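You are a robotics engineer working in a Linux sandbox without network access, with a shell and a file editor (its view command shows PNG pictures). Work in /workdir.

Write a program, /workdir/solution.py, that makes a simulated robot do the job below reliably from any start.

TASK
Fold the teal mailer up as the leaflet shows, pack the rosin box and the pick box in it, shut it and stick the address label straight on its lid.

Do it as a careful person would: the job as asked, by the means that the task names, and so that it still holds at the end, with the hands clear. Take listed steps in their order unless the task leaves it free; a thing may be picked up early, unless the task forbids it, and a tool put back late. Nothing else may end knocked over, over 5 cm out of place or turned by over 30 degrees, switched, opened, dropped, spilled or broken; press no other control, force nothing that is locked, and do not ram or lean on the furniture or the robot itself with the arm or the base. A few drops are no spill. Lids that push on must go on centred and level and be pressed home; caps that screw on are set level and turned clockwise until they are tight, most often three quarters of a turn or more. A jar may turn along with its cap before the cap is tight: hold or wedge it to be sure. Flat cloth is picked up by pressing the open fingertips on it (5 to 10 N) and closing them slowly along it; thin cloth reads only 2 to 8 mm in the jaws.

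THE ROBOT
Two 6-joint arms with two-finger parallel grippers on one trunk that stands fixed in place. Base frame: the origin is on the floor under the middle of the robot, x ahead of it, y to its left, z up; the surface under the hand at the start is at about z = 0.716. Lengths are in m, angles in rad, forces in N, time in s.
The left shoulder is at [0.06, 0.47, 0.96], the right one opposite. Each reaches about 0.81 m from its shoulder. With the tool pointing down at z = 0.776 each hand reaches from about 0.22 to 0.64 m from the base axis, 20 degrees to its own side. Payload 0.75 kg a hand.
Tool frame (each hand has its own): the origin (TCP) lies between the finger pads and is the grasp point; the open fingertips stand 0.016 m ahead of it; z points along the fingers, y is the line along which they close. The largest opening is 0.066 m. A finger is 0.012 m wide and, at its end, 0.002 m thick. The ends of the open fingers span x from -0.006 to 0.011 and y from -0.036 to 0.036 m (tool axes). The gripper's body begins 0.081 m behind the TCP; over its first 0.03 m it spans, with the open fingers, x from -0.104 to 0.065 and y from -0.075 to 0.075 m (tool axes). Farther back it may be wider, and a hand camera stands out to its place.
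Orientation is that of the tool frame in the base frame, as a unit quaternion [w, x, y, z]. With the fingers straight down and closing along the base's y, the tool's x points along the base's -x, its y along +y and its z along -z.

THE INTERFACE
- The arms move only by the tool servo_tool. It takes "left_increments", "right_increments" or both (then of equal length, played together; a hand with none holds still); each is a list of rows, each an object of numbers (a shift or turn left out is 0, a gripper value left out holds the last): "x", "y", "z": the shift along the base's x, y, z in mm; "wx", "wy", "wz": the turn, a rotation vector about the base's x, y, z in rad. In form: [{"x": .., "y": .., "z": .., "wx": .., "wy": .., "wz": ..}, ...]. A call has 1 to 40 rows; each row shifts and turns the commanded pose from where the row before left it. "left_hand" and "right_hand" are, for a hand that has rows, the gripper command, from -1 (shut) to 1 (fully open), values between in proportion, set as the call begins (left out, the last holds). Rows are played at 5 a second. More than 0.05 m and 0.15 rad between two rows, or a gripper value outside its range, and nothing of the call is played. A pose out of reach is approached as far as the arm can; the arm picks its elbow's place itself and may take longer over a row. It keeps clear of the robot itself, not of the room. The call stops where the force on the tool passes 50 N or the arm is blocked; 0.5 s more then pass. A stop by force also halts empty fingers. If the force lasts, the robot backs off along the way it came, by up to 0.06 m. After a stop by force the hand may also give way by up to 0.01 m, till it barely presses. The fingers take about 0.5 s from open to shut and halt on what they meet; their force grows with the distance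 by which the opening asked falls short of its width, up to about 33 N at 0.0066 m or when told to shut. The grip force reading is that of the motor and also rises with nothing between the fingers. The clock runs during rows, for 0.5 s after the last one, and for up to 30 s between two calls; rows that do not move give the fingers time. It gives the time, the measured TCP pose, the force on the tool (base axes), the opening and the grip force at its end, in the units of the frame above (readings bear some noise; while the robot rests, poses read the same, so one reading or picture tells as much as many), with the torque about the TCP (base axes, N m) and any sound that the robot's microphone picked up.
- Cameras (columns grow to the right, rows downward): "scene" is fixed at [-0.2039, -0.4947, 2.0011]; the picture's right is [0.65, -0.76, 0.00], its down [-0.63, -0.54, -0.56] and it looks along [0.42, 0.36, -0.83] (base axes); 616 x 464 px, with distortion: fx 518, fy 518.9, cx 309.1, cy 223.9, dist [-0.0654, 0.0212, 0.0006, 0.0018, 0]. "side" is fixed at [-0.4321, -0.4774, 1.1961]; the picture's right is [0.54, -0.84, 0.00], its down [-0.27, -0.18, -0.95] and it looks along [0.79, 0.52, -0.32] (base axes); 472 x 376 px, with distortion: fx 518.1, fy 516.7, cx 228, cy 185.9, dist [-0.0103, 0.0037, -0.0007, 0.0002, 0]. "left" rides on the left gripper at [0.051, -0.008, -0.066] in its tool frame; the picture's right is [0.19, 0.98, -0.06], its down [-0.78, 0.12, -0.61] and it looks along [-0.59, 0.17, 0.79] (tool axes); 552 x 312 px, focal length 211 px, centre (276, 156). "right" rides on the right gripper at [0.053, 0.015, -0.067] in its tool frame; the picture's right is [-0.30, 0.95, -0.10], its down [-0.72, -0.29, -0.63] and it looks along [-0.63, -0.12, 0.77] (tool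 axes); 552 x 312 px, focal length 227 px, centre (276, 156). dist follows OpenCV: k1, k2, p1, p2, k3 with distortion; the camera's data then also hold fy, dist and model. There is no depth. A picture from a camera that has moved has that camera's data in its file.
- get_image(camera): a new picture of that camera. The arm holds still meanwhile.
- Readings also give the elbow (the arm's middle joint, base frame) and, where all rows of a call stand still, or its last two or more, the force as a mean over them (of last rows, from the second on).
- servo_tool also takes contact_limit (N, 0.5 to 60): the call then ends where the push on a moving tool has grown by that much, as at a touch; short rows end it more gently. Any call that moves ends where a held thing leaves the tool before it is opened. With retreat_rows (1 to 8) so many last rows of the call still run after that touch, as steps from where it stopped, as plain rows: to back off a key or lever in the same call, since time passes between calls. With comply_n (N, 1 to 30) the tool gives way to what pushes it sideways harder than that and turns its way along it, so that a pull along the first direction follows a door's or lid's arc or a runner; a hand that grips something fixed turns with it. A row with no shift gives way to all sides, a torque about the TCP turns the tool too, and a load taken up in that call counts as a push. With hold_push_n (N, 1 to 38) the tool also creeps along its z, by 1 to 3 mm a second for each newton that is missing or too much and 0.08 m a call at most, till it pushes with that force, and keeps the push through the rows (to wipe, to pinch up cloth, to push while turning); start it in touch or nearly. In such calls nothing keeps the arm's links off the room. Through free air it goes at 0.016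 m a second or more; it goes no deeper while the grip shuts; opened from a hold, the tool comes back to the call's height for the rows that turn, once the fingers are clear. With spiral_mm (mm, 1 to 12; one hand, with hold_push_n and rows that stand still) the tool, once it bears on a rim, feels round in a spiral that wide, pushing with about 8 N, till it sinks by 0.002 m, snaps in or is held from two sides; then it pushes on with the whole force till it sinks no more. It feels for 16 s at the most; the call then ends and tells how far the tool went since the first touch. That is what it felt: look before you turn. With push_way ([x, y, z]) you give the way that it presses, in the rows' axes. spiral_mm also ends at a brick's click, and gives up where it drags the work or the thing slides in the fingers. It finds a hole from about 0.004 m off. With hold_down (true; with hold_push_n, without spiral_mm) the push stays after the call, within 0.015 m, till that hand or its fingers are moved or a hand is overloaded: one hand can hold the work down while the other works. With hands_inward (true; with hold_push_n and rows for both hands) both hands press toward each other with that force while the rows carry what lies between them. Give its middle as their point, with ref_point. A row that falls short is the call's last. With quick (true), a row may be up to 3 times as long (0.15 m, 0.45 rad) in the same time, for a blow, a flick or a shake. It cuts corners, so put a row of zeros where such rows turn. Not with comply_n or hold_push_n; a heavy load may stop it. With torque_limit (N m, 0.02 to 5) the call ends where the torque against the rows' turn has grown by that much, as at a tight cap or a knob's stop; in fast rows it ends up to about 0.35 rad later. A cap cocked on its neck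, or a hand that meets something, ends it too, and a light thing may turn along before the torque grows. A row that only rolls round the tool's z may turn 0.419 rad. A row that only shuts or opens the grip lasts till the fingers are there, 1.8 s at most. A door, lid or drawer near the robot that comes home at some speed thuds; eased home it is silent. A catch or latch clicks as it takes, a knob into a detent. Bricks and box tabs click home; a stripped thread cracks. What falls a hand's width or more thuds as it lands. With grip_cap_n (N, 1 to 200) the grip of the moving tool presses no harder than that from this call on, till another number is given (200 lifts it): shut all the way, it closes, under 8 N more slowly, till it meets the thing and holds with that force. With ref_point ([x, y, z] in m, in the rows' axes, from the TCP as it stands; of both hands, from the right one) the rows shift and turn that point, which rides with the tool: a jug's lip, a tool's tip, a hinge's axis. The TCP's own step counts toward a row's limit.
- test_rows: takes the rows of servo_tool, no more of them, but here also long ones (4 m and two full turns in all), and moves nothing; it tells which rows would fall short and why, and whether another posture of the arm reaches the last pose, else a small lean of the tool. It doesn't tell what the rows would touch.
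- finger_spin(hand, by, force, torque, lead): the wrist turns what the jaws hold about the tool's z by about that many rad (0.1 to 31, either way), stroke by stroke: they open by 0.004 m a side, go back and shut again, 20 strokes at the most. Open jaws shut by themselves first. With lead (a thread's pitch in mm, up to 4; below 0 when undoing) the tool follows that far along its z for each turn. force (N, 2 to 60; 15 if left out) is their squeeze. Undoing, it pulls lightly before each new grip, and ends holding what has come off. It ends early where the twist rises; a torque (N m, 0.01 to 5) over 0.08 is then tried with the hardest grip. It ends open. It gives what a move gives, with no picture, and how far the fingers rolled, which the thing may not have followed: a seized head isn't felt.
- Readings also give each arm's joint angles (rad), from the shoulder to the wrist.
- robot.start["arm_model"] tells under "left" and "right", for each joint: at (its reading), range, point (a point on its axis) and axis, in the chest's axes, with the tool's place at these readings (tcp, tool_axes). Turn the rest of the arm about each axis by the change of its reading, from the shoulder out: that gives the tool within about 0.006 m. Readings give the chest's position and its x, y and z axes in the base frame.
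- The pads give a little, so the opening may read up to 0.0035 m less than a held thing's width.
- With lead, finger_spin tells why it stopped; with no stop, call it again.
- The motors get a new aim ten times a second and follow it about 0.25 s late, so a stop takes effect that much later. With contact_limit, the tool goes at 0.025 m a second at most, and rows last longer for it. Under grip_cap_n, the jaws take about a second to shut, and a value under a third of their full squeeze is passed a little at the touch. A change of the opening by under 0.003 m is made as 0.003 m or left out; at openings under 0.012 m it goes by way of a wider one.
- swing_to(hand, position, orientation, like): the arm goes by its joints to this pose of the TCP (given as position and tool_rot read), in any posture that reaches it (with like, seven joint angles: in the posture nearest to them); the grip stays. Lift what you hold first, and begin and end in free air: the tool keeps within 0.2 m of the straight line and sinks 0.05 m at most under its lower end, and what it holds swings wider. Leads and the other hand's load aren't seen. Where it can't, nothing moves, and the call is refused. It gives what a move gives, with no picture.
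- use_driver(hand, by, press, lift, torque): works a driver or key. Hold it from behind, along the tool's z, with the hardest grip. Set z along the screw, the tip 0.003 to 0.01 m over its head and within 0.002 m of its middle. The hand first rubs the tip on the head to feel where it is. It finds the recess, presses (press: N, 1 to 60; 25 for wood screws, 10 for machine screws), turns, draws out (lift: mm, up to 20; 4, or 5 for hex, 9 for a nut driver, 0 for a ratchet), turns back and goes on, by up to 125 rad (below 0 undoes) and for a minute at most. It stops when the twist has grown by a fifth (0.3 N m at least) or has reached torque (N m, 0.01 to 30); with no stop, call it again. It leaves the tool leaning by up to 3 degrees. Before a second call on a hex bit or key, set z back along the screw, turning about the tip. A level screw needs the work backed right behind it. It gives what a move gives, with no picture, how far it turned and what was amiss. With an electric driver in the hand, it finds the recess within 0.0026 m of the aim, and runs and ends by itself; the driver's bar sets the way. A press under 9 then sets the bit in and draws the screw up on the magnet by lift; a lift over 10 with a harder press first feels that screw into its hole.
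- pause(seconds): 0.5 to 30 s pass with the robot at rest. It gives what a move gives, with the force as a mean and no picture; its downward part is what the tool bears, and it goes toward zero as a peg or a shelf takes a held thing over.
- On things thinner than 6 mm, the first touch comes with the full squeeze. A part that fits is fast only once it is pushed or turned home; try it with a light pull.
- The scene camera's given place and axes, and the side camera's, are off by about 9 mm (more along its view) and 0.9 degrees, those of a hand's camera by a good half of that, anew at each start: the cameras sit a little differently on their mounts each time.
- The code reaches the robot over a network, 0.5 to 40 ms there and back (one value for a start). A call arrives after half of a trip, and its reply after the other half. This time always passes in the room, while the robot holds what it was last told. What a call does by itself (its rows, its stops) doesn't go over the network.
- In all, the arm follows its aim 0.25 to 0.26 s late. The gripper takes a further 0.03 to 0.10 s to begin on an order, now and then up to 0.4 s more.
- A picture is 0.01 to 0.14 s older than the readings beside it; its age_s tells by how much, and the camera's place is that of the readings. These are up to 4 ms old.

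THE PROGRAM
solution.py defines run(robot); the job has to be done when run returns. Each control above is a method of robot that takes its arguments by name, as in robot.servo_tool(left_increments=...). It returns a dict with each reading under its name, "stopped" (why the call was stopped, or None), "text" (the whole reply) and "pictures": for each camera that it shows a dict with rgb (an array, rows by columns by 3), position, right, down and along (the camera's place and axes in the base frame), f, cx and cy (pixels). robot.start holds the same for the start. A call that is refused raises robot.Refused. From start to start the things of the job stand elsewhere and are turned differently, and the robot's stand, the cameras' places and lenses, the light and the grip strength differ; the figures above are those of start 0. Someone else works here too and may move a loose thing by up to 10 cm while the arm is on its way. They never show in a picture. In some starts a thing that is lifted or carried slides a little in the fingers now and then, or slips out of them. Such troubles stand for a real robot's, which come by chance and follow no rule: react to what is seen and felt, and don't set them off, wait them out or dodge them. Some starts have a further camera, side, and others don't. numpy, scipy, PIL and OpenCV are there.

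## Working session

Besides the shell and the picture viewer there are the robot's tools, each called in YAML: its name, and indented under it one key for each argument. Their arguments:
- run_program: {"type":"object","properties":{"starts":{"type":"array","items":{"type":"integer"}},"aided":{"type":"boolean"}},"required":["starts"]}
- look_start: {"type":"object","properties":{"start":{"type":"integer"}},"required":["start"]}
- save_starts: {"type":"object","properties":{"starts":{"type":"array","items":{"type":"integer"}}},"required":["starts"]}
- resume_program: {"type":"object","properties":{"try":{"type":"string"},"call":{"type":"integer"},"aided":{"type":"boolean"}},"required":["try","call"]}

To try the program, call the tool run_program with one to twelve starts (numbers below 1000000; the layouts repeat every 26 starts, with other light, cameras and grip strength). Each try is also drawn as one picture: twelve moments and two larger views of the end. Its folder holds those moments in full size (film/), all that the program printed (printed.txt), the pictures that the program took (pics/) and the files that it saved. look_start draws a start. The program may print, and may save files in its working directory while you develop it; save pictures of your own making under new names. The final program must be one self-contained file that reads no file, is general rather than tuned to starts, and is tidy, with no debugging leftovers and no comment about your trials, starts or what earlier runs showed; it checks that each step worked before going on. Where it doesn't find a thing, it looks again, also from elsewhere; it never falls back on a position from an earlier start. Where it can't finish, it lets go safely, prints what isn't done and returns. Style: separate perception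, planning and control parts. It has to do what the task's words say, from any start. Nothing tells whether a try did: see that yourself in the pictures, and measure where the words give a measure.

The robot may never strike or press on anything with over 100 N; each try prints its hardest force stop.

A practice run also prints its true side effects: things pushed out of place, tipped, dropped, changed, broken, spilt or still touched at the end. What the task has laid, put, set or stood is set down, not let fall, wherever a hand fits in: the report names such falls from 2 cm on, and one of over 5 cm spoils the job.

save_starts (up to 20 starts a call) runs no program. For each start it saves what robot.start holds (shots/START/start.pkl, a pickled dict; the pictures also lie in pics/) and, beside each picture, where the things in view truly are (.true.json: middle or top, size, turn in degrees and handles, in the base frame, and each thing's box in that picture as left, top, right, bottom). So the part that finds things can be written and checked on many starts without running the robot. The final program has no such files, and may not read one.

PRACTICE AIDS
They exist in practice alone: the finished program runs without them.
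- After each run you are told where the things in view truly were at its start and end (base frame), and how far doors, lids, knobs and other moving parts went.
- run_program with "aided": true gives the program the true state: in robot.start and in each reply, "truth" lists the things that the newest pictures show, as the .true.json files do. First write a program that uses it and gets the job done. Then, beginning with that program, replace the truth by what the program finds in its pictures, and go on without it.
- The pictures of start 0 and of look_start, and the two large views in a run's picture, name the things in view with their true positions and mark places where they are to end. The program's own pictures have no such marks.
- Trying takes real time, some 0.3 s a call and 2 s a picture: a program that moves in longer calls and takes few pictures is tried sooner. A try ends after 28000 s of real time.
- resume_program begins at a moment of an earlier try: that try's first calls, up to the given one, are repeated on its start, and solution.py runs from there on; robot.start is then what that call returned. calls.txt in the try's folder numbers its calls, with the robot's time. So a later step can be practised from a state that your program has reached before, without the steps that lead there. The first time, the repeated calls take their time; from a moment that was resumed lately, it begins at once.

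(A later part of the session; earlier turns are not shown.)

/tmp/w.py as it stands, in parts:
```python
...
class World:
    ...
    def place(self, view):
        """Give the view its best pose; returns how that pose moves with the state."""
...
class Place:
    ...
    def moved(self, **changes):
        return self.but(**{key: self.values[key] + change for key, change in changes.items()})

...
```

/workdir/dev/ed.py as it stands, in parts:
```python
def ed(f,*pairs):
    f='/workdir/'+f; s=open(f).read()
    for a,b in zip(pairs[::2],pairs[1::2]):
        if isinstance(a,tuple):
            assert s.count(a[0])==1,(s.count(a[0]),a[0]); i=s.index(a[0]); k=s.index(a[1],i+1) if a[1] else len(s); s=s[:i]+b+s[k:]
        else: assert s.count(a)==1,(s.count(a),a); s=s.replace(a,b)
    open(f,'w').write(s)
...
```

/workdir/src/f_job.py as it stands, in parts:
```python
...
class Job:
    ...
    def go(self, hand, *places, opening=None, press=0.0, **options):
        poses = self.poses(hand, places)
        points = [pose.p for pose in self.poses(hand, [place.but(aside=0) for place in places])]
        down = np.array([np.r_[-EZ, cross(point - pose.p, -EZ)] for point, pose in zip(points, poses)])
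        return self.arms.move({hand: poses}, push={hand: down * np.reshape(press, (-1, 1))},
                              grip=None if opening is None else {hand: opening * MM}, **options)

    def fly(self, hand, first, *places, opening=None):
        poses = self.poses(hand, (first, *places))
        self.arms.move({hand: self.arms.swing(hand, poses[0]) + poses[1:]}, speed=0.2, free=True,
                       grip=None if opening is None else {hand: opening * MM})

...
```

```bash
cd /workdir && cat src/d_control.py src/e_planning.py
```

```text
# ======================================================================================
# Control
# ======================================================================================

class Trouble(Exception):
    """A step cannot be done or did not work."""


class Servo:
    """Learns how far one soft arm rests from its command, so that commands can lead by that much.

    Its unknowns: the error of the command as booked here (6), and each joint's friction (6) and sag (6).
    """

    STIFFNESS = np.array([100, 265, 227, 78, 37, 10.0])

    def __init__(self, arm, q):
        self.arm = arm
        self.state = np.r_[np.zeros(6), 3, 19, 10, 5, 5, 6, 0, 3.7, 1.5, 16, 3, 0] * 1e-3
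        self.cov = np.diag(np.square(np.r_[np.zeros(6), 2, 6, 4, 2, 2, 2, 0.1, 0.7, 1.5, 8, 8, 20] * 1e-3))
        self.way = np.zeros(6)
        self.rebook(q)

    def rebook(self, q):
        """Guess the robot's own command anew, after it has set it by itself."""
        self.command = self.arm.forward(q + self.lead(q, self.way))
        self.state[:6] = 0
        self.cov[:6] = 0
        self.cov[:, :6] = 0
        self.cov[:6, :6] = np.diag([0.012] * 3 + [0.04] * 3) ** 2

    @staticmethod
    def loaded(weight):
        """The friction of the two big joints grows with the weight that they bear."""
        return np.r_[1, 0.4 + 0.6 * abs(weight[1]) / 7, 0.6 + 0.4 * abs(weight[2]) / 3, 1, 1, 1]

    def lead(self, q, way):
        weight = self.arm.gravity(q)
        return self.state[6:12] * self.loaded(weight) * way - self.state[12:] * weight

    def learn(self, q, settled):
        """Update from where the arm came to rest in free air; settled marks joints that kept one way."""
        aim = self.arm.inverse(self.command, q)
        if aim is None:
            return
        weight = self.arm.gravity(q)
        to_joints = np.linalg.pinv(self.arm.jacobian(aim), 1e-3)
        slopes = np.c_[-to_joints[:, :3], -to_joints[:, 3:] @ self.command.R,
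                       np.diag(self.way * self.loaded(weight)), -np.diag(weight)]
        noise = np.where(settled, [0.002, 0.003, 0.004, 0.005, 0.005, 0.005], self.state[6:12] + 0.005)
        surprise = aim - q - slopes @ self.state
        self.cov += np.diag(np.square(np.r_[[0.1] * 3, [0.2] * 3, [0.15] * 6, 0, 0.03, 0.08, 0.5, 0.5, 1] * 1e-3))
        expected = slopes @ self.cov @ slopes.T
        noise = noise ** 2 * np.maximum(1, surprise ** 2 / (np.diag(expected) + noise ** 2) / 3)
        gain = self.cov @ slopes.T @ np.linalg.inv(expected + np.diag(noise))
        self.state += gain @ surprise
        self.cov -= gain @ slopes @ self.cov
        self.command = self.command.nudged(np.r_[self.state[:3], self.command.R @ self.state[3:6]])
        self.state[:6] = 0


class Arms:
    """Moves the fingertips along paths given in the world's frame."""

    def __init__(self, robot, world):
        self.robot, self.world = robot, world
        self.reading = robot.start
        self.servos = {hand: Servo(world.arms[hand], world.joints[hand]) for hand in HANDS}
        self.push = {hand: np.zeros(6) for hand in HANDS}
        self.heard = ""

    def look(self, camera):
        view = View(camera, self.robot.get_image(camera=camera)["pictures"][camera])
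        self.world.place(view)
        return view

    def _call(self, **arguments):
        self.reading = self.robot.servo_tool(**arguments)
        self.world.follow(self.reading)
        self.heard += self.reading["text"]
        return not self.reading["stopped"] and "out of reach" not in self.reading["text"]

    def joint_path(self, hand, tips, seed=None):
        """True joint angles for each fingertip pose, or None if one is out of reach."""
        arm, to_base, from_tip = self.world.arms[hand], self.world.base(hand).inverse(), TIP.inverse()
        path = [self.world.true_joints(hand) if seed is None else seed]
        for tip in tips:
            path.append(arm.inverse(to_base * tip * from_tip, path[-1]))
            if path[-1] is None:
                return None

    def swing(self, hand, goal):
        """Poses along the straight line to the goal, turned as the joints would turn them."""
        arm, base, start = self.world.arms[hand], self.world.base(hand), self.world.tip(hand)
        first = self.world.true_joints(hand)
        last = arm.posture(base.inverse() * goal * TIP.inverse(), first)
        if last is None:
            raise Trouble(f"the {hand} hand cannot reach where it has to go")
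        return [Pose(start.p + share * (goal.p - start.p), base.R @ arm.forward(first + share * (last - first)).R)
                for share in (0.25, 0.5, 0.75, 1)]

    def _rows(self, hand, tips, pushes):
        """Rows that lead the soft joints so that the fingertips follow the poses and give the pushes."""
        world, servo, arm = self.world, self.servos[hand], self.world.arms[hand]
        path = self.joint_path(hand, tips)
        if path is None or arm.slack(path[1:]) < -0.02:
            raise Trouble(f"the {hand} hand cannot reach where it has to go")
        rows, travel = [], world.travel[hand]
        for before, true, push in zip(path, path[1:], pushes):
            to_joints = (arm.jacobian(true, (arm.forward(true) * TIP).p) / servo.STIFFNESS).T
            load, more_load = to_joints @ push, to_joints @ (push - self.push[hand])
            servo.way = np.clip(servo.way + (true - before + more_load) / 0.0015, -1, 1)
            travel = np.clip(travel + (true - before) / 0.0015, -1, 1)
            q = true - world.joint_error(hand, true, travel)
            command = arm.forward(np.clip(q + servo.lead(q, servo.way) + load, *(arm.limits + [0.01, -0.01]).T))
            step = servo.command.twist_to(command)
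            step /= max(1, np.linalg.norm(step[:3]) / 0.049, np.linalg.norm(step[3:]) / 0.148)
            servo.command, self.push[hand] = servo.command.nudged(step), push
            rows.append(dict(zip(("x", "y", "z", "wx", "wy", "wz"), np.r_[step[:3] / MM, step[3:]].tolist())))
        last = np.diff(path[-6:], axis=0)
        return rows, np.all(last * servo.way > -1e-4, axis=0) & (np.abs(last.sum(axis=0)) > 0.006)

    def move(self, paths, speed=0.12, push=None, grip=None, free=False, **options):
        """Take each hand through its list of fingertip poses, the lists in step with each other.

        push: the force and torque that a hand is to exert (one for the path, or one for each pose);
        grip: its opening; free: nothing is touched, so the servo may learn from the move.
        """
        paths = {hand: [path] if isinstance(path, Pose) else list(path) for hand, path in paths.items()}
        count = max(map(len, paths.values()))
        corners, forces = {}, {}
        for hand, path in paths.items():
            corners[hand] = [self.world.tip(hand)] + path + path[-1:] * (count - len(path))
            wanted = np.broadcast_to((push or {}).get(hand, np.zeros(6)), (count, 6))
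            forces[hand] = np.vstack([self.push[hand], wanted])
        tips, pushes = {hand: [] for hand in paths}, {hand: [] for hand in paths}
        for i in range(count):
            twists = {hand: corners[hand][i].twist_to(corners[hand][i + 1]) for hand in paths}
            steps = int(max(max(np.linalg.norm(t[:3]) / (0.2 * speed), np.linalg.norm(t[3:]) / 0.11)
                            for t in twists.values())) + 1
            shares = list(np.arange(1, steps + 1) / steps)
            if i == count - 1:
                shares[-1:] = [1 - 0.4 / steps, 1 - 0.1 / steps, 1]
            for hand in paths:
                tips[hand] += [corners[hand][i].nudged(twists[hand] * s) for s in shares]
                pushes[hand] += [forces[hand][i] * (1 - s) + forces[hand][i + 1] * s for s in shares]
        plans = {hand: self._rows(hand, tips[hand], pushes[hand]) for hand in paths}
        options.update({hand + "_hand": float(np.clip(2 * width / FULL_OPENING - 1, -1, 1))
                        for hand, width in (grip or {}).items()})
        total = len(next(iter(tips.values())))
        for first in range(0, total, 40):
            rows = {hand + "_increments": plan[0][first:first + 40] for hand, plan in plans.items()}
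            if not self._call(**rows, **options):
                for hand in paths:
                    self.servos[hand].rebook(self.world.joints[hand])
                    self.push[hand] = np.zeros(6)
                raise Trouble("a move was cut short")
        if free:
            for hand, (_, settled) in plans.items():
                self.servos[hand].learn(self.world.joints[hand], settled)

    def reach(self, paths, within=1.5 * MM, **options):
        """A move through free air, corrected until the fingertips are where they should be."""
        self.move(paths, free=True, **options)
        goals = {hand: path[-1] for hand, path in paths.items()}
        for _ in range(3):
            off = {hand: [goal] for hand, goal in goals.items()
                   if np.linalg.norm(goal.p - self.world.tip(hand).p) > within}
            if off:
                self.move(off, speed=0.06, free=True)

    def grip(self, hand, width, **options):
        self._call(**{hand + "_increments": [{"x": 0.0}] * 3,
                      hand + "_hand": float(np.clip(2 * width / FULL_OPENING - 1, -1, 1))}, **options)
        return self.world.opening[hand]


# ======================================================================================
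# Planning
# ======================================================================================

SIDE = {"left": -1, "right": 1}
OTHER = {"left": "right", "right": "left"}


class Place:
    """A fingertip pose in the mailer's frame, written for the right hand (mm, degrees).

    The left hand takes the mirror image. Upright, the fingers close along y, with the camera
    outward; twist turns the camera toward the front; then the hand leans outward by out and
    toward the front by fore. The point lies aside of the fingers' middle along their closing
    line: +33 is the far finger's tip when fully open.
    """

    def __init__(self, x, y, z, out=0.0, fore=0.0, twist=0.0, aside=0.0):
        self.values = dict(x=x, y=y, z=z, out=out, fore=fore, twist=twist, aside=aside)

    def but(self, **changes):
        return Place(**{**self.values, **changes})

    def moved(self, **changes):
        return self.but(**{key: self.values[key] + change for key, change in changes.items()})

    def pose(self, hand):
        x, y, z, out, fore, twist, aside = self.values.values()
        turn = rotation(EX * fore * DEG) @ rotation(EY * out * DEG) @ rotation(-EZ * twist * DEG)
        mirror = np.array([SIDE[hand], 1, 1])
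        camera, fingers = mirror * turn[:, 0], -mirror * turn[:, 2]
        return Pose(mirror * ([x, y, z] - aside * turn[:, 1]) * MM, np.c_[camera, cross(fingers, camera), fingers])


def polar(radius, degrees):
    return radius * np.array([np.cos(degrees * DEG), np.sin(degrees * DEG)])
```

```bash
cd /workdir && cat src/a_geometry.py src/b_models.py src/c_perception.py
```

```text
"""Fold a roll-end mailer, pack two small boxes in it, shut it and label it.

Parts: geometry and models, perception, control, planning, and the job itself.
Lengths are in metres and angles in radians unless a name says otherwise.
"""
import cv2
import numpy as np
from scipy.ndimage import gaussian_filter1d, map_coordinates

MM = 1e-3
DEG = np.pi / 180
HANDS = ("left", "right")
EX, EY, EZ = np.eye(3)


# ======================================================================================
# Geometry
# ======================================================================================

def unit(v):
    v = np.asarray(v, float)
    return v / (np.linalg.norm(v, axis=-1, keepdims=True) + 1e-12)


def cross(a, b):
    a, b = np.asarray(a, float), np.asarray(b, float)
    return a[..., [1, 2, 0]] * b[..., [2, 0, 1]] - a[..., [2, 0, 1]] * b[..., [1, 2, 0]]


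def rotation(vector):
    return cv2.Rodrigues(np.asarray(vector, float))[0]


def rotation_vector(matrix):
    skew = 0.5 * np.array([matrix[2, 1] - matrix[1, 2], matrix[0, 2] - matrix[2, 0],
                           matrix[1, 0] - matrix[0, 1]])
    if np.trace(matrix) > 3 - 1e-6:
        return skew
    return cv2.Rodrigues(np.ascontiguousarray(matrix))[0].ravel()


def wrap(angle, period=2 * np.pi):
    return (angle + period / 2) % period - period / 2


class Pose:
    """A rigid transform: position p and rotation matrix R."""

    def __init__(self, p=(0, 0, 0), R=None):
        self.p = np.array(p, float)
        self.R = np.eye(3) if R is None else R

    def __mul__(self, other):
        return Pose(self.p + self.R @ other.p, self.R @ other.R)

    def __call__(self, points):
        return np.asarray(points) @ self.R.T + self.p

    def inverse(self):
        return Pose(-self.R.T @ self.p, self.R.T)

    def shifted(self, shift):
        return Pose(self.p + shift, self.R)

    def nudged(self, twist):
        return Pose(self.p + twist[:3], rotation(twist[3:]) @ self.R)

    def twist_to(self, other):
        return np.r_[other.p - self.p, rotation_vector(other.R @ self.R.T)]

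    @property
    def yaw(self):
        return np.arctan2(self.R[1, 0], self.R[0, 0])

    @staticmethod
    def about(point, axis, angle):
        R = rotation(np.asarray(axis, float) * angle)
        return Pose(point - R @ point, R)


# ======================================================================================
# Models: the arm, the fingers and the mailer's die cut
# ======================================================================================

TIP = Pose([2.8 * MM, 0, 16 * MM])      # middle of the fingertips in the tool frame
FULL_OPENING = 66 * MM


def read_tool(reading, hand):
    w, *v = reading[hand + "_tool_rot"]
    return Pose(reading[hand + "_position"], rotation(2 * np.arctan2(np.linalg.norm(v), w) * unit(v)))


class Kinematics:
    """One arm's nominal kinematics, from the model that the robot gives."""

    def __init__(self, start, hand):
        model = start["arm_model"][hand]
        chest = Pose(start["chest position"], np.array(start["chest axes"]).T)
        self.hand = hand
        self.used = [i for i, axis in enumerate(model["axis"]) if any(axis)]
        self.rest = np.array(model["at"])[self.used]
        self.limits = np.array(model["range"])[self.used]
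        self.points = chest(np.array(model["point"])[self.used])
        self.axes = unit(np.array(model["axis"])[self.used] @ chest.R.T)
        u, _, vt = np.linalg.svd(np.array(model["tool_axes"]).T)
        self.tool = chest * Pose(model["tcp"], u @ vt)

    def chain(self, q):
        """The tool's pose, and a point on and the direction of each joint's axis."""
        R, shift = np.eye(3), np.zeros(3)
        points, axes = np.empty((6, 3)), np.empty((6, 3))
        for i in range(6):
            points[i], axes[i] = R @ self.points[i] + shift, R @ self.axes[i]
            R = R @ rotation(self.axes[i] * (q[i] - self.rest[i]))
            shift = points[i] - R @ self.points[i]
        return Pose(shift, R) * self.tool, points, axes

    def forward(self, q):
        return self.chain(q)[0]

    def jacobian(self, q, at=None):
        tool, points, axes = self.chain(q)
        return np.vstack([cross(axes, (tool.p if at is None else at) - points).T, axes.T])

    def inverse(self, pose, seed):
        """Joint angles near the seed that give the pose, or None."""
        q = np.array(seed, float)
        for _ in range(40):
            tool, points, axes = self.chain(q)
            error = tool.twist_to(pose)
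            if np.abs(error).max() < 2e-5:
                return q
            J = np.vstack([cross(axes, tool.p - points).T, axes.T])
            step = np.linalg.solve(J.T @ J + 1e-6 * np.eye(6), J.T @ error)
            q += step * min(1, 0.4 / np.abs(step).max())
            q[2] = max(q[2], 0.23)
        return None

    def posture(self, pose, seed):
        """Joint angles for a pose that may be far from the seed, with the wrist bent its usual way."""
        start = self.forward(seed)
        q = self.inverse(start.nudged(start.twist_to(pose) / 2), seed)
        q = self.inverse(pose, seed if q is None else q)
        if q is None:
            return None
        return wrap(q if q[4] > 0 else q * [1, 1, 1, 1, -1, 1] + [0, 0, 0, np.pi, 0, np.pi])

    def slack(self, q):
        """How far the joints are from the nearest limit."""
        return min(np.min(q - self.limits[:, 0]), np.min(self.limits[:, 1] - q))

    def read(self, reading):
        """Joint angles, sharpened by the more finely given tool position."""
        q = np.array(reading[self.hand + "_joint angles"])[self.used]
        J = self.jacobian(q)[:3]
        error = reading[self.hand + "_position"] - self.forward(q).p
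        return q + J.T @ np.linalg.solve(J @ J.T + 0.01 * np.eye(3), error)

    def gravity(self, q):
        """Rough torque of the arm's own weight on each joint."""
        tool, points, axes = self.chain(q)
        forearm = points[4] - points[2]
        lumps = ((0.80, points[1] + 0.7 * (points[2] - points[1]), 2),
                 (0.32, points[2] + 0.35 * forearm, 3), (0.41, points[2] + 0.83 * forearm, 4),
                 (0.12, tool([0, 0, -0.155]), 5), (0.60, tool([-0.02, 0, -0.095]), 6))
        torque = np.zeros(6)
        for mass, at, joints in lumps:
            lever = at - points[:joints]
            torque[:joints] += 9.81 * mass * (lever[:, 0] * axes[:joints, 1] - lever[:, 1] * axes[:joints, 0])
        return torque


def finger_outline(opening):
    """Points, tangents and outward directions of the fingers' edges, in the tool frame."""
    rows = []
    for side in (1, -1):
        y = opening / 2 - 0.18 * MM
        for back in np.arange(3, 36, 2) * MM:
            z = 16 * MM - back
            rows.append(([-2.17 * MM - 0.343 * back, side * (y + 0.089 * back), z],
                         [-0.343, side * 0.089, -1], [-1, 0, 0]))
            rows.append(([7.8 * MM + 0.202 * back, side * (y + 0.88 * MM + 0.429 * back), z],
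                         [0.202, side * 0.429, -1], [1, side, 0.3]))
        rows += [([x, side * y, 16 * MM], [1, 0, 0], [0, 0, 1]) for x in np.linspace(0, 5.8, 6) * MM]
    return tuple(np.array(column, float) for column in zip(*rows))


# The mailer's frame: origin in the middle of its floor, in the card's middle plane;
# x to its right, y toward the lid, z up. The die cut is given in millimetres.
CARD = 3 * MM


class Panel:
    def __init__(self, parent, pivot, axis, outline):
        outline = np.array(outline, float)
        if cv2.contourArea(outline.astype(np.float32), oriented=True) < 0:
            outline = outline[::-1]
        self.parent = parent
        self.pivot = np.r_[pivot, 0] * MM
        self.axis = np.asarray(axis, float)
        self.outline = np.c_[outline, np.zeros(len(outline))] * MM


def die_cut():
    def both_sides(half):
        return half + [(-x, y) for x, y in half[::-1]]

    panels = {
        "floor": Panel(None, (0, 0), EX, both_sides([(93.2, -54), (93.2, 54)])),
        "front": Panel("floor", (0, -54), -EX, both_sides([(90, -116.3), (90, -54)])),
        "back": Panel("floor", (0, 54), EX, both_sides([(90, 54), (90, 117)])),
        "lid": Panel("back", (0, 117), EX, both_sides([(82, 117), (82, 221.7)])),
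        "tuck": Panel("lid", (0, 221.7), EX,
                      both_sides([(77.6, 221.7), (77, 256), (74.5, 266), (68, 274), (58, 277.3)])),
    }
    ear = [(90, 57), (134, 57), (138, 61), (138, 98.5), (113.5, 113), (90, 114.5)]
    for side, sign in (("left", -1), ("right", 1)):
        for name, parent, outline in (
                ("front ear", "front", [(x, -y) for x, y in ear]),
                ("back ear", "back", ear),
                ("outer", "floor", [(93.2, -55.3), (156.2, -55.3), (156.2, 55.3), (93.2, 55.3)]),
                ("top", side + " outer", [(156.2, -51.5), (163.2, -51.2), (163.2, 51.2), (156.2, 51.5)]),
                ("inner", side + " top", [(163.2, -51.2), (222, -48.3), (222, 48.3), (163.2, 51.2)]),
                ("wing", "lid", [(82, 119), (93, 121), (105, 128), (115, 137), (134.3, 163),
                                 (134.3, 196), (82, 213)])):
            panels[f"{side} {name}"] = Panel(parent, (sign * outline[0][0], 0), -sign * EY,
                                             [(sign * x, y) for x, y in outline])
    return panels


PANELS = die_cut()
CREASES = [name for name in PANELS if name != "floor"]


def panel_poses(floor, angles):
    """Where each panel's flat coordinates go for these crease angles."""
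    poses = {"floor": floor}
    for name in CREASES:
        panel = PANELS[name]
        poses[name] = poses[panel.parent] * Pose.about(panel.pivot, panel.axis, angles.get(name, 0.0))
    return poses


# ======================================================================================
# Perception
# ======================================================================================

class View:
    """One picture with its lens."""

    def __init__(self, camera, data):
        self.camera = camera
        self.rgb = cv2.GaussianBlur(np.asarray(data["rgb"], np.float32), (0, 0), 0.7)
        self.focal = np.array([data["f"], data.get("fy", data["f"])], float)
        self.centre = np.array([data["cx"], data["cy"]], float)
        if "dist" in data:
            lens = np.array([[self.focal[0], 0, self.centre[0]], [0, self.focal[1], self.centre[1]], [0, 0, 1]])
            self.rgb = cv2.undistort(self.rgb, lens, np.asarray(data["dist"], float))
        u, _, vt = np.linalg.svd(np.c_[data["right"], data["down"], data["along"]])
        self.stated = Pose(data["position"], u @ vt)
        self.pose = self.stated
        self.size = np.array(self.rgb.shape[1::-1])

    def project(self, points):
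        local = (points - self.pose.p) @ self.pose.R
        return self.centre + self.focal * local[..., :2] / np.maximum(local[..., 2:], 1e-3)

    def rays(self, pixels):
        flat = (np.asarray(pixels, float) - self.centre) / self.focal
        return np.concatenate([flat, np.ones_like(flat[..., :1])], axis=-1) @ self.pose.R.T

    def on_level(self, pixels, height):
        rays = self.rays(pixels)
        return self.pose.p + rays * (height - self.pose.p[2]) / np.minimum(rays[..., 2:], -1e-3)

    def shows(self, points, margin=4):
        pixels = self.project(points)
        ahead = (points - self.pose.p) @ self.pose.R[:, 2] > 0.02
        return ahead & np.all((pixels > margin) & (pixels < self.size - 1 - margin), axis=-1)

    def across(self, points, tangents, outwards):
        """Pixels of edge points, the edges' outward normals there, and pixels per metre along these."""
        pixels = self.project(points)
        along = unit(self.project(points + 1e-4 * tangents) - pixels)
        normals = np.c_[along[:, 1], -along[:, 0]]
        normals *= np.where(np.sum((self.project(points + 1e-4 * outwards) - pixels) * normals, 1) < 0, -1, 1)[:, None]
        slopes = np.stack([np.sum((self.project(points + 1e-5 * e) - pixels) * normals, 1) / 1e-5
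                           for e in (EX, EY, EZ)], axis=1)
        return pixels, normals, slopes

    @staticmethod
    def sample(image, pixels):
        return map_coordinates(image, [pixels[..., 1], pixels[..., 0]], order=1, mode="nearest")

    @property
    def brightness(self):
        return self.rgb.max(axis=2)

    @property
    def teal_excess(self):
        return np.minimum(self.rgb[..., 1], self.rgb[..., 2]) - self.rgb[..., 0]

    @property
    def tealness(self):
        return self.teal_excess / (self.teal_excess + 2 * self.rgb[..., 0] + 30)


def find_steps(view, pixels, normals, reach, signal, inside, outside):
    """Along each normal, the offset at which the signal drops from an inside to an outside pixel."""
    offsets = np.arange(-np.ceil(reach.max()) - 3, np.ceil(reach.max()) + 3.1, 0.5)
    lines = pixels[:, None] + offsets[None, :, None] * normals[:, None]
    drop = -gaussian_filter1d(view.sample(signal, lines), 1.5, axis=1, order=1)
    fits = np.roll(view.sample(inside.astype(np.float32), lines) > 0.5, 6, axis=1)
    fits &= np.roll(view.sample(outside.astype(np.float32), lines) > 0.5, -6, axis=1)
    fits &= (np.abs(offsets) <= reach[:, None]) & np.all((lines > 2) & (lines < view.size - 3), axis=2)
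    fits &= (drop >= np.roll(drop, 1, axis=1)) & (drop >= np.roll(drop, -1, axis=1)) & (drop > 0.5)
    best = (drop * fits * np.exp(-(offsets / reach[:, None]) ** 2)).argmax(axis=1).clip(1, len(offsets) - 2)
    rows = np.arange(len(pixels))
    before, peak, after = drop[rows, best - 1], drop[rows, best], drop[rows, best + 1]
    refined = offsets[best] + 0.25 * np.clip((before - after) / (before - 2 * peak + after - 1e-9), -2, 2)
    return refined, fits[rows, best]


def cut_edges(spacing=4 * MM):
    """Samples of the blank's cut edges: panel index, point, tangent and outward direction."""
    rows = []
    for index, panel in enumerate(PANELS.values()):
        for a, b in zip(panel.outline, np.roll(panel.outline, -1, axis=0)):
            length, tangent = np.linalg.norm(b - a), unit(b - a)
            outward = cross(tangent, EZ)
            for along in np.arange(2.5 * MM, length - 2 * MM, spacing):
                beyond = (a + along * tangent + 1 * MM * outward)[:2] / MM
                if all(cv2.pointPolygonTest((other.outline[:, :2] / MM).astype(np.float32), tuple(beyond), False) < 0
                       for other in PANELS.values()):
                    rows.append((index, a + along * tangent, tangent, outward))
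    return tuple(np.array(column) for column in zip(*rows))


CUT_EDGES = cut_edges()


def card_hits(poses, origin, targets):
    """For rays from origin through the targets: how far (target = 1) each meets card, else infinity."""
    nearest = np.full(len(targets), np.inf)
    for name, panel in PANELS.items():
        to_flat = poses[name].inverse()
        start = to_flat(origin)
        rays = to_flat(targets) - start
        reach = -start[2] / np.where(np.abs(rays[:, 2]) < 1e-9, 1e-9, rays[:, 2])
        hits = start[:2] + reach[:, None] * rays[:, :2]
        corners = panel.outline[:, :2]
        sides = np.roll(corners, -1, axis=0) - corners
        relative = hits[:, None] - corners
        inside = np.all(sides[:, 0] * relative[..., 1] - sides[:, 1] * relative[..., 0] >= 0, axis=1)
        nearest = np.where(inside & (reach > 0), np.minimum(nearest, reach), nearest)
    return nearest


class World:
    """A Kalman filter over the arms' and cameras' errors and the mailer's pose and creases.

    Its frame is near the base frame, with the table level.
    """

    DRIFT = np.array([2, 2, 3, 4, 4, 4]) * 1e-3

    def __init__(self, start):
        self.arms = {hand: Kinematics(start, hand) for hand in HANDS}
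        self.joints = {hand: self.arms[hand].read(start) for hand in HANDS}
        self.travel = {hand: np.zeros(6) for hand in HANDS}
        self.opening = {hand: start[hand + "_width"] for hand in HANDS}
        self.mounts = {hand: self.arms[hand].forward(self.joints[hand]).inverse()
                       * View(hand, start["pictures"][hand]).stated for hand in HANDS}
        spreads = {"mailer": [0.1, 0.1, 8 * MM, 1e-4, 1e-4, 1.0], "creases": [1e-3] * len(CREASES)}
        for camera in ("scene", "side"):
            spreads[camera] = [7 * MM] * 3 + [0.01] * 3
        for hand in HANDS:
            spreads[hand, "offset"] = [0.015, 0.02, 0.02, 0.03, 0.03, 0.03]
            spreads[hand, "drift"] = self.DRIFT
            spreads[hand, "backlash"] = [0.002] * 6
            spreads[hand, "flex"] = [1e-6, 1e-3, 3e-3, 0.015, 0.015, 0.03]
            spreads[hand, "base"] = [4 * MM] * 3 + [0.008] * 3
            spreads[hand, "mount"] = [4.5 * MM] * 3 + [0.006] * 3
        ends = np.cumsum([len(spread) for spread in spreads.values()])
        self.at = {key: np.arange(end - len(spreads[key]), end) for key, end in zip(spreads, ends)}
        self.at.update({name: self.at["creases"][[i]] for i, name in enumerate(CREASES)})
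        self.state = np.zeros(ends[-1])
        self.cov = np.diag(np.concatenate(list(spreads.values())) ** 2)
        self.state[self.at["mailer"][2]] = 0.72
        for hand in HANDS:
            self.state[self.at[hand, "backlash"]] = 0.0015

    def __getitem__(self, key):
        return self.state[self.at[key]]

    # ---- what the state says -----------------------------------------------------------

    @property
    def mailer(self):
        x = self["mailer"]
        return Pose(x[:3], rotation([x[3], x[4], 0]) @ rotation(EZ * x[5]))

    @property
    def table(self):
        return self["mailer"][2] - CARD / 2

    @property
    def creases(self):
        return dict(zip(CREASES, self["creases"]))

    def base(self, hand):
        error = self[hand, "base"]
        return Pose.about(self.arms[hand].points[0], error[3:], 1).shifted(error[:3])

    def joint_error(self, hand, q, travel):
        """True less read joint angles; travel is -1..1 by the way that each joint last went."""
        return (self[hand, "offset"] + self[hand, "drift"] - self[hand, "backlash"] * travel
                + self[hand, "flex"] * self.arms[hand].gravity(q))

    def true_joints(self, hand):
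        return self.joints[hand] + self.joint_error(hand, self.joints[hand], self.travel[hand])

    def tool(self, hand):
        return self.base(hand) * self.arms[hand].forward(self.true_joints(hand))

    def tip(self, hand):
        return self.tool(hand) * TIP

    def mount(self, hand):
        return self.mounts[hand].nudged(self[hand, "mount"])

    def place(self, view):
        """Give the view its best pose; returns how that pose moves with the state."""
        camera = view.camera
        motion = np.zeros((6, len(self.state)))
        if camera not in HANDS:
            view.pose = view.stated.nudged(self[camera])
            motion[:, self.at[camera]] = np.eye(6)
            return motion
        arm, tool = self.arms[camera], self.tool(camera)
        view.pose = tool * self.mount(camera)
        J = arm.jacobian(self.true_joints(camera), view.pose.p)
        by_base = np.eye(6)
        by_base[:3, 3:] = cross(np.eye(3), view.pose.p - arm.points[0]).T
        for part, block in (("offset", J), ("drift", J), ("backlash", -J * self.travel[camera]),
                            ("flex", J * arm.gravity(self.joints[camera])), ("base", by_base),
                            ("mount", np.kron(np.eye(2), tool.R))):
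            motion[:, self.at[camera, part]] = block
        return motion

    # ---- what changes it ---------------------------------------------------------------

    def follow(self, reading):
        """Take in the readings after a move."""
        for hand in HANDS:
            q = self.arms[hand].read(reading)
            moved = q - self.joints[hand]
            self.joints[hand] = q
            self.opening[hand] = reading[hand + "_width"]
            self.travel[hand] = np.clip(self.travel[hand] + moved / 0.005, -1, 1)
            kept = np.exp(-np.linalg.norm(moved) / 1.0)
            index = self.at[hand, "drift"]
            self.state[index] *= kept
            self.cov[index] *= kept
            self.cov[:, index] *= kept
            self.cov[index, index] += (1 - kept ** 2) * self.DRIFT ** 2

    def assume(self, index, values, spreads):
        self.state[index] = values
        self.cov[index] = 0
        self.cov[:, index] = 0
        self.cov[index, index] = np.square(spreads)

    def assume_mailer(self, pose, shift, turn):
        self.assume(self.at["mailer"][[0, 1, 5]], [pose.p[0], pose.p[1], pose.yaw], [shift, shift, turn])

    def loosen_mailer(self, shift, turn):
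        index = self.at["mailer"][[0, 1, 5]]
        self.cov[index, index] += np.square([shift, shift, turn])

    def assume_creases(self, degrees, spread_degrees):
        for name, angle in degrees.items():
            self.assume(self.at[name], angle * DEG, spread_degrees * DEG)

    def _fit(self, measure, rounds=(1, 0.7, 0.5, 0.3, 0.15, 0.07, 0, 0)):
        """Iterated robust update. measure(reach_of) gives residuals in pixels, their slopes by the
        state and the number of edge points looked for. Returns how many fit, and their share."""
        prior, information = self.state.copy(), np.linalg.inv(self.cov)
        for share in rounds:
            def reach_of(slopes):
                spread = np.sqrt(np.sum((slopes @ self.cov) * slopes, axis=1))
                return np.maximum(share * np.minimum(2.5 * spread, 45), 3.0)

            residuals, slopes, sought = measure(reach_of)
            if len(residuals) < 10:
                self.state = prior
                return 0, 0.0
            scale, step = reach_of(slopes) / 4, np.zeros_like(prior)
            for widen in (4, 2, 1, 1):
                weights = 1 / (1 + ((residuals - slopes @ step) / (widen * scale)) ** 2) / (1 + scale) ** 2
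                total = information + (slopes.T * weights) @ slopes
                step = np.linalg.solve(total, (slopes.T * weights) @ residuals + information @ (prior - self.state))
            self.state = self.state + step
        self.cov = np.linalg.inv(total)
        self.cov = (self.cov + self.cov.T) / 2
        good = int(np.sum(np.abs(residuals - slopes @ step) < 1.2))
        return good, good / sought

    def _update(self, measure, least_share):
        before = self.state.copy(), self.cov.copy()
        good, share = self._fit(measure)
        if share < least_share:
            self.state, self.cov = before
        return good, share

    def see_fingers(self, view):
        """Fit a hand camera's seat to the outline of that hand's open fingers."""
        hand = view.camera
        points, tangents, outwards = finger_outline(self.opening[hand])
        brightness = view.brightness

        def measure(reach_of):
            view.pose = self.mount(hand)
            pixels, normals, by_point = view.across(points, tangents, outwards)
            slopes = np.zeros((len(points), len(self.state)))
            slopes[:, self.at[hand, "mount"]] = -np.c_[by_point, cross(points - view.pose.p, by_point)]
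            offsets, found = find_steps(view, pixels, normals, reach_of(slopes), -brightness,
                                        brightness < 75, brightness > 80)
            return offsets[found], slopes[found], len(points)

        return self._update(measure, 0.6)

    def see_mailer(self, view, least_share=0.4):
        """Fit everything to the mailer's outline against what lies behind it."""
        owners, flat_points, flat_tangents, flat_outwards = CUT_EDGES
        signal, tealness = view.teal_excess, view.tealness
        inside, outside = tealness > 0.1, (tealness < 0) & (view.brightness > 70)

        def measure(reach_of):
            camera_motion = self.place(view)
            poses = panel_poses(self.mailer, self.creases)
            turns = np.array([poses[name].R for name in PANELS])[owners]
            points = np.einsum("nij,nj->ni", turns, flat_points) + np.array([poses[name].p for name in PANELS])[owners]
            tangents, outwards = (np.einsum("nij,nj->ni", turns, v) for v in (flat_tangents, flat_outwards))
            sight = unit(view.pose.p - points)
            facing = np.sum(sight * turns[:, :, 2], axis=1)
            points = points + turns[:, :, 2] * (np.sign(facing) * CARD / 2)[:, None]
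            pixels, normals, by_point = view.across(points, tangents, outwards)
            clear = np.isinf(card_hits(poses, view.pose.p, view.pose.p + view.rays(pixels + 5 * normals)))
            keep = view.shows(points) & clear & (np.abs(facing) > 0.15)
            keep &= view.sample(view.brightness, pixels) > 50
            if not keep.any():
                return [], [], 1
            points, by_point = points[keep], by_point[keep]
            slopes = -np.c_[by_point, cross(points - view.pose.p, by_point)] @ camera_motion
            slopes[:, self.at["mailer"]] = np.c_[by_point, cross(points - self.mailer.p, by_point)]
            for index, name in enumerate(PANELS):
                mine = owners[keep] == index
                while name != "floor" and mine.any():
                    panel = PANELS[name]
                    swing = cross(poses[name].R @ panel.axis, points[mine] - poses[name](panel.pivot))
                    slopes[mine, self.at[name][0]] = np.sum(swing * by_point[mine], axis=1)
                    name = panel.parent
            offsets, found = find_steps(view, pixels[keep], normals[keep], reach_of(slopes), signal, inside, outside)
            view.matches = pixels[keep], normals[keep], offsets, found, owners[keep]
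            return offsets[found], slopes[found], len(points)

        result = self._update(measure, least_share)
        self.place(view)
        return result


def locate_blank(world, views, cell=4 * MM):
    """Rough pose of the flat blank: its shape matched to the teal seen on the table. Also a score."""
    xs, ys = np.arange(-0.1, 0.9, cell), np.arange(-0.64, 0.64, cell)
    grid = np.stack([*np.meshgrid(xs, ys), np.full((len(ys), len(xs)), world.table + CARD)], axis=-1)
    evidence = np.zeros(grid.shape[:2], np.float32)
    for view in views:
        world.place(view)
        votes = (view.tealness > 0.12).astype(np.float32) - ((view.tealness < -0.03) & (view.brightness > 80))
        evidence += view.sample(votes, view.project(grid)) * view.shows(grid)
    half = int(0.29 / cell)
    best = (-np.inf, None)
    for yaw in np.arange(-180, 180, 3) * DEG:
        shape = np.zeros((2 * half + 1,) * 2, np.float32)
        for panel in PANELS.values():
            corners = (panel.outline @ rotation(EZ * yaw).T)[:, :2] / cell + half
            cv2.fillConvexPoly(shape, np.round(corners * 16).astype(np.int32), 1.0, shift=4)
        _, score, _, (column, row) = cv2.minMaxLoc(cv2.matchTemplate(evidence, shape, cv2.TM_CCORR))
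        if score / shape.sum() > best[0]:
            best = score / shape.sum(), Pose([xs[column + half], ys[row + half], 0], rotation(EZ * yaw))
    return best
```

```bash
cd /workdir && cat dev/s.sh dev/b.sh dev/common.py dev/show.sh dev/v.sh && wc -l dev/*.py
```

```text
#!/bin/bash
# s.sh "python statements using j" outname [sim options] : run in my stand-in
cd /workdir; export OMP_NUM_THREADS=1 OPENBLAS_NUM_THREADS=1; C="$1"; O=/tmp/$2; shift 2
(cat src/*.py dev/devlib.py dev/common.py; echo "def main(robot):"; echo "    j=begin(robot); $C") > $O.py
python3 dev/sim.py ${ST:-13} src=$O.py out=$O at=.37,.05,-90 feeder=.36,-.275,-90 "$@" ; cut -c1-${CUT:-200} $O/log.txt | tail -${TAIL:-200}
#!/bin/bash
# b.sh "python statements using j" [run dir, call] : build solution.py for the robot
cd /workdir; (cat src/*.py dev/devlib.py dev/common.py; echo "def main(robot):"; echo "    j=begin(robot); $1") > solution.py
if [ -n "$3" ]; then python3 -c "
import pickle;c=pickle.load(open('$2/ck.pkl','rb'))
assert $3 in c,sorted(c)
print('\nSTATE=%r'%c[$3])" >> solution.py; elif [ -n "$2" ]; then echo "STATE='$(tail -1 $2)'" >> solution.py; fi; python3 -m py_compile solution.py
def aim(z,x):
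    z=unit(z); x=unit(np.asarray(x,float)-z*(np.asarray(x,float)@z)); return np.c_[x,cross(z,x),z]
def lean(deg,toward): return np.sin(deg*DEG)*unit(np.r_[toward[:2],0])-np.cos(deg*DEG)*EZ
def sync(w,spread=1): w.assume_creases({n:SPY.T['teal mailer '+t]['now'] for n,t in TN.items() if 'teal mailer '+t in SPY.T},spread)
def now(n): return SPY.T['teal mailer '+TN[n]]['now']
def true_survey(self,hand,**kw):
    w=self.world; sync(w,1.5)
    if 'OPT' in globals():
        m=SPY.T['teal mailer']; w.state[w.at['mailer']]=np.r_[m['centre'][:2],SPY.robot.zt+.0015,0,0,m['yaw']*DEG]
        for h in HANDS: w.state[w.at[h,'backlash']]=0
    else:
        vs=[self.arms.look(c) for c in('scene',OTHER[hand],hand)]; sync(w,1.5); m=SPY.T['teal mailer']; SPY.p('   true',SPY.state().replace('?',''))
        w.assume_mailer(Pose(np.add(m['centre'],[.002,0,0]),rotation(EZ*m['yaw']*DEG)),3*MM,.015); w.see_mailer(vs[2])
def begin(robot):
    Job.survey=true_survey; j=Job.__new__(Job) if 'STATE' in globals() else Job(robot)
    if 'STATE' in globals():
        o=restore()
        if isinstance(o,Arms): j.arms,j.world=o,o.world
        else: j=o
        j.arms.push={h:np.r_[p,0,0,0][:6] for h,p in j.arms.push.items()}
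    else:
        j.survey('left'); j.arms.move({h:j.poses(h,[Place(230,-40,150,out=20,fore=10)]) for h in HANDS},free=True)
    SPY.job=j; return j
def ft(j,h):
    w=j.world; t=w.mailer.inverse()*w.tip(h); o=w.opening[h]/2; SPY.p('   tips',(t([[0,-o,0],[0,o,0]])*1e3).round(1).tolist(),'ff',j.arms.reading[h+'_finger_force'])
#!/bin/bash
# show.sh [cols] [scale] : log and montage of the snaps of the last run
cd /workdir; python3 -c "import cv2,numpy;cv2.imwrite(\"v/a.png\",numpy.zeros((8,8),\"u1\"))"; D=${3:-$(ls -d runs/* | tail -1)}; echo $D; cut -c1-260 $D/log.txt
ls $D/s[0-9]*.jpg >/dev/null 2>&1 && python3 dev/mont.py v/a.png ${1:-3} ${2:-0.8} $D/s[0-9]*.jpg
#!/bin/bash
cd /workdir; O=/tmp/$1; K=$2; shift 2; python3 dev/sim.py ${ST:-13} src=$O.py out=$O show=$K "$@"
   27 dev/an1.py
   24 dev/an2.py
   24 dev/an3.py
   23 dev/an4.py
   49 dev/an5.py
   10 dev/an6.py
   17 dev/an7.py
   14 dev/cam.py
   25 dev/common.py
  104 dev/devlib.py
   33 dev/dry.py
    1 dev/e0.py
   16 dev/e1.py
   27 dev/e2.py
    8 dev/e3.py
   13 dev/e4.py
   22 dev/e5.py
   28 dev/e6.py
   16 dev/e7.py
   19 dev/e8.py
   17 dev/e9.py
    9 dev/ed.py
   56 dev/fit0.py
    6 dev/ft.py
   22 dev/geo.py
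   30 dev/kin.py
   16 dev/lay.py
   11 dev/lay2.py
    3 dev/lib.py
   18 dev/mont.py
   15 dev/rect.py
  184 dev/sim.py
   18 dev/starts.py
   46 dev/xlib.py
  951 total
```

```bash
cd /workdir && cat dev/ed.py && python3 dev/ed.py <<'E'
ed(J,"self.fly(hand, place.moved(x=40, z=90), place.moved(z=10), opening=opening)","self.fly(hand, place.moved(x=10, z=100), place.moved(z=60), place.moved(z=10), opening=opening)",
"self.go(hand, place, place.moved(z=5), place.moved(x=40, z=90))","self.go(hand, place, place.moved(z=5), place.moved(z=60), place.moved(x=10, z=100))")
E
dev/s.sh "j.fold_back_wall('left')" w
```

```text
def ed(f,*pairs):
    f='/workdir/'+f; s=open(f).read()
    for a,b in zip(pairs[::2],pairs[1::2]):
        if isinstance(a,tuple):
            assert s.count(a[0])==1,(s.count(a[0]),a[0]); i=s.index(a[0]); k=s.index(a[1],i+1) if a[1] else len(s); s=s[:i]+b+s[k:]
        else: assert s.count(a)==1,(s.count(a),a); s=s.replace(a,b)
    open(f,'w').write(s)
J,P,C,PL,M='src/f_job.py','src/c_perception.py','src/d_control.py','src/e_planning.py','src/b_models.py'
import sys; exec(sys.stdin.read())
sim 61s real 11s calls 23 END front=1 back=82 lid=-1 LFE=1 LBE=-16 LT=2 LI=1 LW=6 RFE=2 RBE=-43 RT=2 M363,50,727/-88
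1 L -230,-40,151 w66.0 R 231,-40,148 e1,0,-2 w66.0 | M370,50,727/-90
2 L -106,84,29 e0,-1,-2 |
3 L -105,84,7 |
4 L -106,84,1 F-1,-1,20 | {L:LO16}
5 L -106,85,1 F-10,-14,22 w65.5 | {L:LO18 L:table18}
6 L -106,85,0 F7,10,11 w66.0 | {L:LO15 L:table22}
7 L -106,84,0 w61.8 | M371,50,727/-90 {L:LBE7 L:LO17 L:table7}
8 L -106,81,13 e0,4,0 F8,11,13 w60.6 | back=25 lid=-1 LFE=1 LBE=7 LO=1 M370,50,729/-90/tilt1 {L:LBE6 L:LO21}
9 L -105,80,74 w66.0 | back=1 lid=-2 LT=1 M368,50,727/-90 {L:LO12}
10 L -106,93,44 e1,1,1 w54.0 |
11 R 145,1,15 e-1,1,2 w60.0 |
12 R 146,0,4 F1,-1,27 | lid=-1 RT=4 {R:RO14}
13 L -108,92,4 | {R:RO15}
14 L -104,17,40 e1,5,5 | back=99 LBE=39 LO=-5 LT=3 LI=1 RFE=2 RBE=2 RO=1 M366,50,730/-89/tilt1 {L:LBE3 L:table16 R:RO16}
15 L -176,28,120 | back=40 lid=-2 LBE=19 LT=2 M366,50,727/-89 {L:LBE2 R:RO15}
16 L -187,120,102 w0.0 | {R:RO15}
17 L -66,180,32 | back=42 LW=1 {L:LW0 R:RO15}
18 L -70,-2,25 e1,4,3 | back=161 lid=4 LBE=-35 LW=6 RBE=-81 M365,50,727/-89 {L:back7 L:LBE2 L:LW2 L:lid2 R:RO16}
19 pause ['']
20 L -179,113,94 | front=1 back=82 LBE=-16 RBE=-43 M363,50,727/-88 {L:back4 L:LBE1 L:LW1 R:RO15}
21 L -230,-41,148 e0,-1,-2 | lid=-1 {R:RO15}
22 R 156,0,104 | RT=2 {R:RO12}
23 R 230,-40,150 |
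```

```bash
cd /workdir && dev/b.sh "j.fold_back_wall('left');j.survey('left');snap('scene','side');j.fold_front_wall('left');j.survey('left');snap('scene','side')" runs/019_start13 43
```

```text
(no output)
```

resume_program:
  try: "019_start13"
  call: 43
  aided: true

```text
start 13: the program ran to its end; ended at 136 s after 37 calls; force stops 0; side effects: none; picture: runs/031_start13/film.png
truly, at the start (base frame, m): teal mailer middle [0.331, 0.014, 0.727], turned -101.0 degrees; rosin box middle [0.228, 0.272, 0.736], turned -67.0 degrees; teal mailer inside top [0.335, 0.013, 0.729], turned -101.0 degrees; pick box middle [0.398, 0.339, 0.735], turned 32.0 degrees; address label middle [0.462, -0.254, 0.801], turned -101.0 degrees; teal mailer right outer wall middle [0.308, -0.109, 0.727], turned to -0.0 degrees (shut 90.0, open 0.0); teal mailer right wall top middle [0.301, -0.143, 0.727], turned to 0.0 degrees (shut 90.0, open 0.0); teal mailer right back ear middle [0.393, -0.113, 0.727], turned to 0.0 degrees (shut 90.0, open 0.0); teal mailer right inner wall middle [0.295, -0.177, 0.727], turned to 0.0 degrees (shut 90.0, open 0.0); teal mailer right front ear middle [0.227, -0.082, 0.727], turned to -0.0 degrees (shut 90.0, open 0.0); teal mailer back wall middle [0.415, -0.002, 0.727], turned to -0.0 degrees (shut 90.0, open 0.0); teal mailer right lid wing middle [0.478, -0.12, 0.727], turned to 0.0 degrees (shut 90.0, open 0.0); teal mailer front wall middle [0.247, 0.03, 0.727], turned to 0.0 degrees (shut 90.0, open 0.0); teal mailer lid middle [0.497, -0.017, 0.727], turned to -0.0 degrees (shut 90.0, open 0.0); label feeder middle [0.502, -0.262, 0.763], turned -101.0 degrees; teal mailer left inner wall middle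 [0.366, 0.205, 0.727], turned to 0.0 degrees (shut 90.0, open 0.0)
truly, at the end (base frame, m): teal mailer middle [0.318, 0.046, 0.727], turned -73.0 degrees; rosin box middle [0.226, 0.276, 0.736], turned -69.0 degrees; teal mailer inside top [0.322, 0.047, 0.729], turned -73.0 degrees; pick box middle [0.398, 0.339, 0.735], turned 32.0 degrees; address label middle [0.462, -0.254, 0.801], turned -101.0 degrees; teal mailer left front ear middle [0.204, 0.129, 0.727], turned to 0.1 degrees (shut 90.0, open 0.0); teal mailer left outer wall middle [0.281, 0.165, 0.727], turned to 0.0 degrees (shut 90.0, open 0.0); teal mailer left wall top middle [0.27, 0.198, 0.727], turned to 1.0 degrees (shut 90.0, open 0.0); teal mailer left back ear middle [0.34, 0.172, 0.757], turned to 4.9 degrees (shut 90.0, open 0.0); teal mailer left lid wing middle [0.371, 0.171, 0.838], turned to -23.4 degrees (shut 90.0, open 0.0); teal mailer left inner wall middle [0.26, 0.231, 0.728], turned to 1.0 degrees (shut 90.0, open 0.0); teal mailer front wall middle [0.237, 0.02, 0.727], turned to 0.0 degrees (shut 90.0, open 0.0); teal mailer right inner wall middle [0.376, -0.14, 0.727], turned to -0.0 degrees (shut 90.0, open 0.0); teal mailer lid middle [0.393, 0.069, 0.84], turned to 1.1 degrees (shut 90.0, open 0.0); teal mailer right wall top middle [0.366, -0.107, 0.727], turned to 0.0 degrees (shut 90.0, open 0.0); teal mailer right lid wing middle [0.425, -0.031, 0.84], turned to 0.0 degrees (shut 90.0, open 0.0)
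truly, parts that move: teal mailer right outer wall turns from 90 (shut) to 0 (open) degrees: -0 at the start, -0.1 to 2.8 on the way, -0 at the end; teal mailer right wall top turns from 90 (shut) to 0 (open) degrees: 0 at the start, 0 to 2.4 on the way, 0 at the end; teal mailer right back ear turns from 90 (shut) to 0 (open) degrees: 0 at the start, -5.7 to 0.4 on the way, -1 at the end; teal mailer right inner wall turns from 90 (shut) to 0 (open) degrees: 0 at the start, -0.6 to 0 on the way, -0 at the end; teal mailer right front ear turns from 90 (shut) to 0 (open) degrees: -0 at the start, -0 to 2.1 on the way, 1.4 at the end; teal mailer back wall turns from 90 (shut) to 0 (open) degrees: -0 at the start, -0 to 138.5 on the way, 78.1 at the end; teal mailer right lid wing turns from 90 (shut) to 0 (open) degrees: 0 at the start, 0 to 0 on the way, 0 at the end; teal mailer front wall turns from 90 (shut) to 0 (open) degrees: 0 at the start, 0 to 0 on the way, 0 at the end
```

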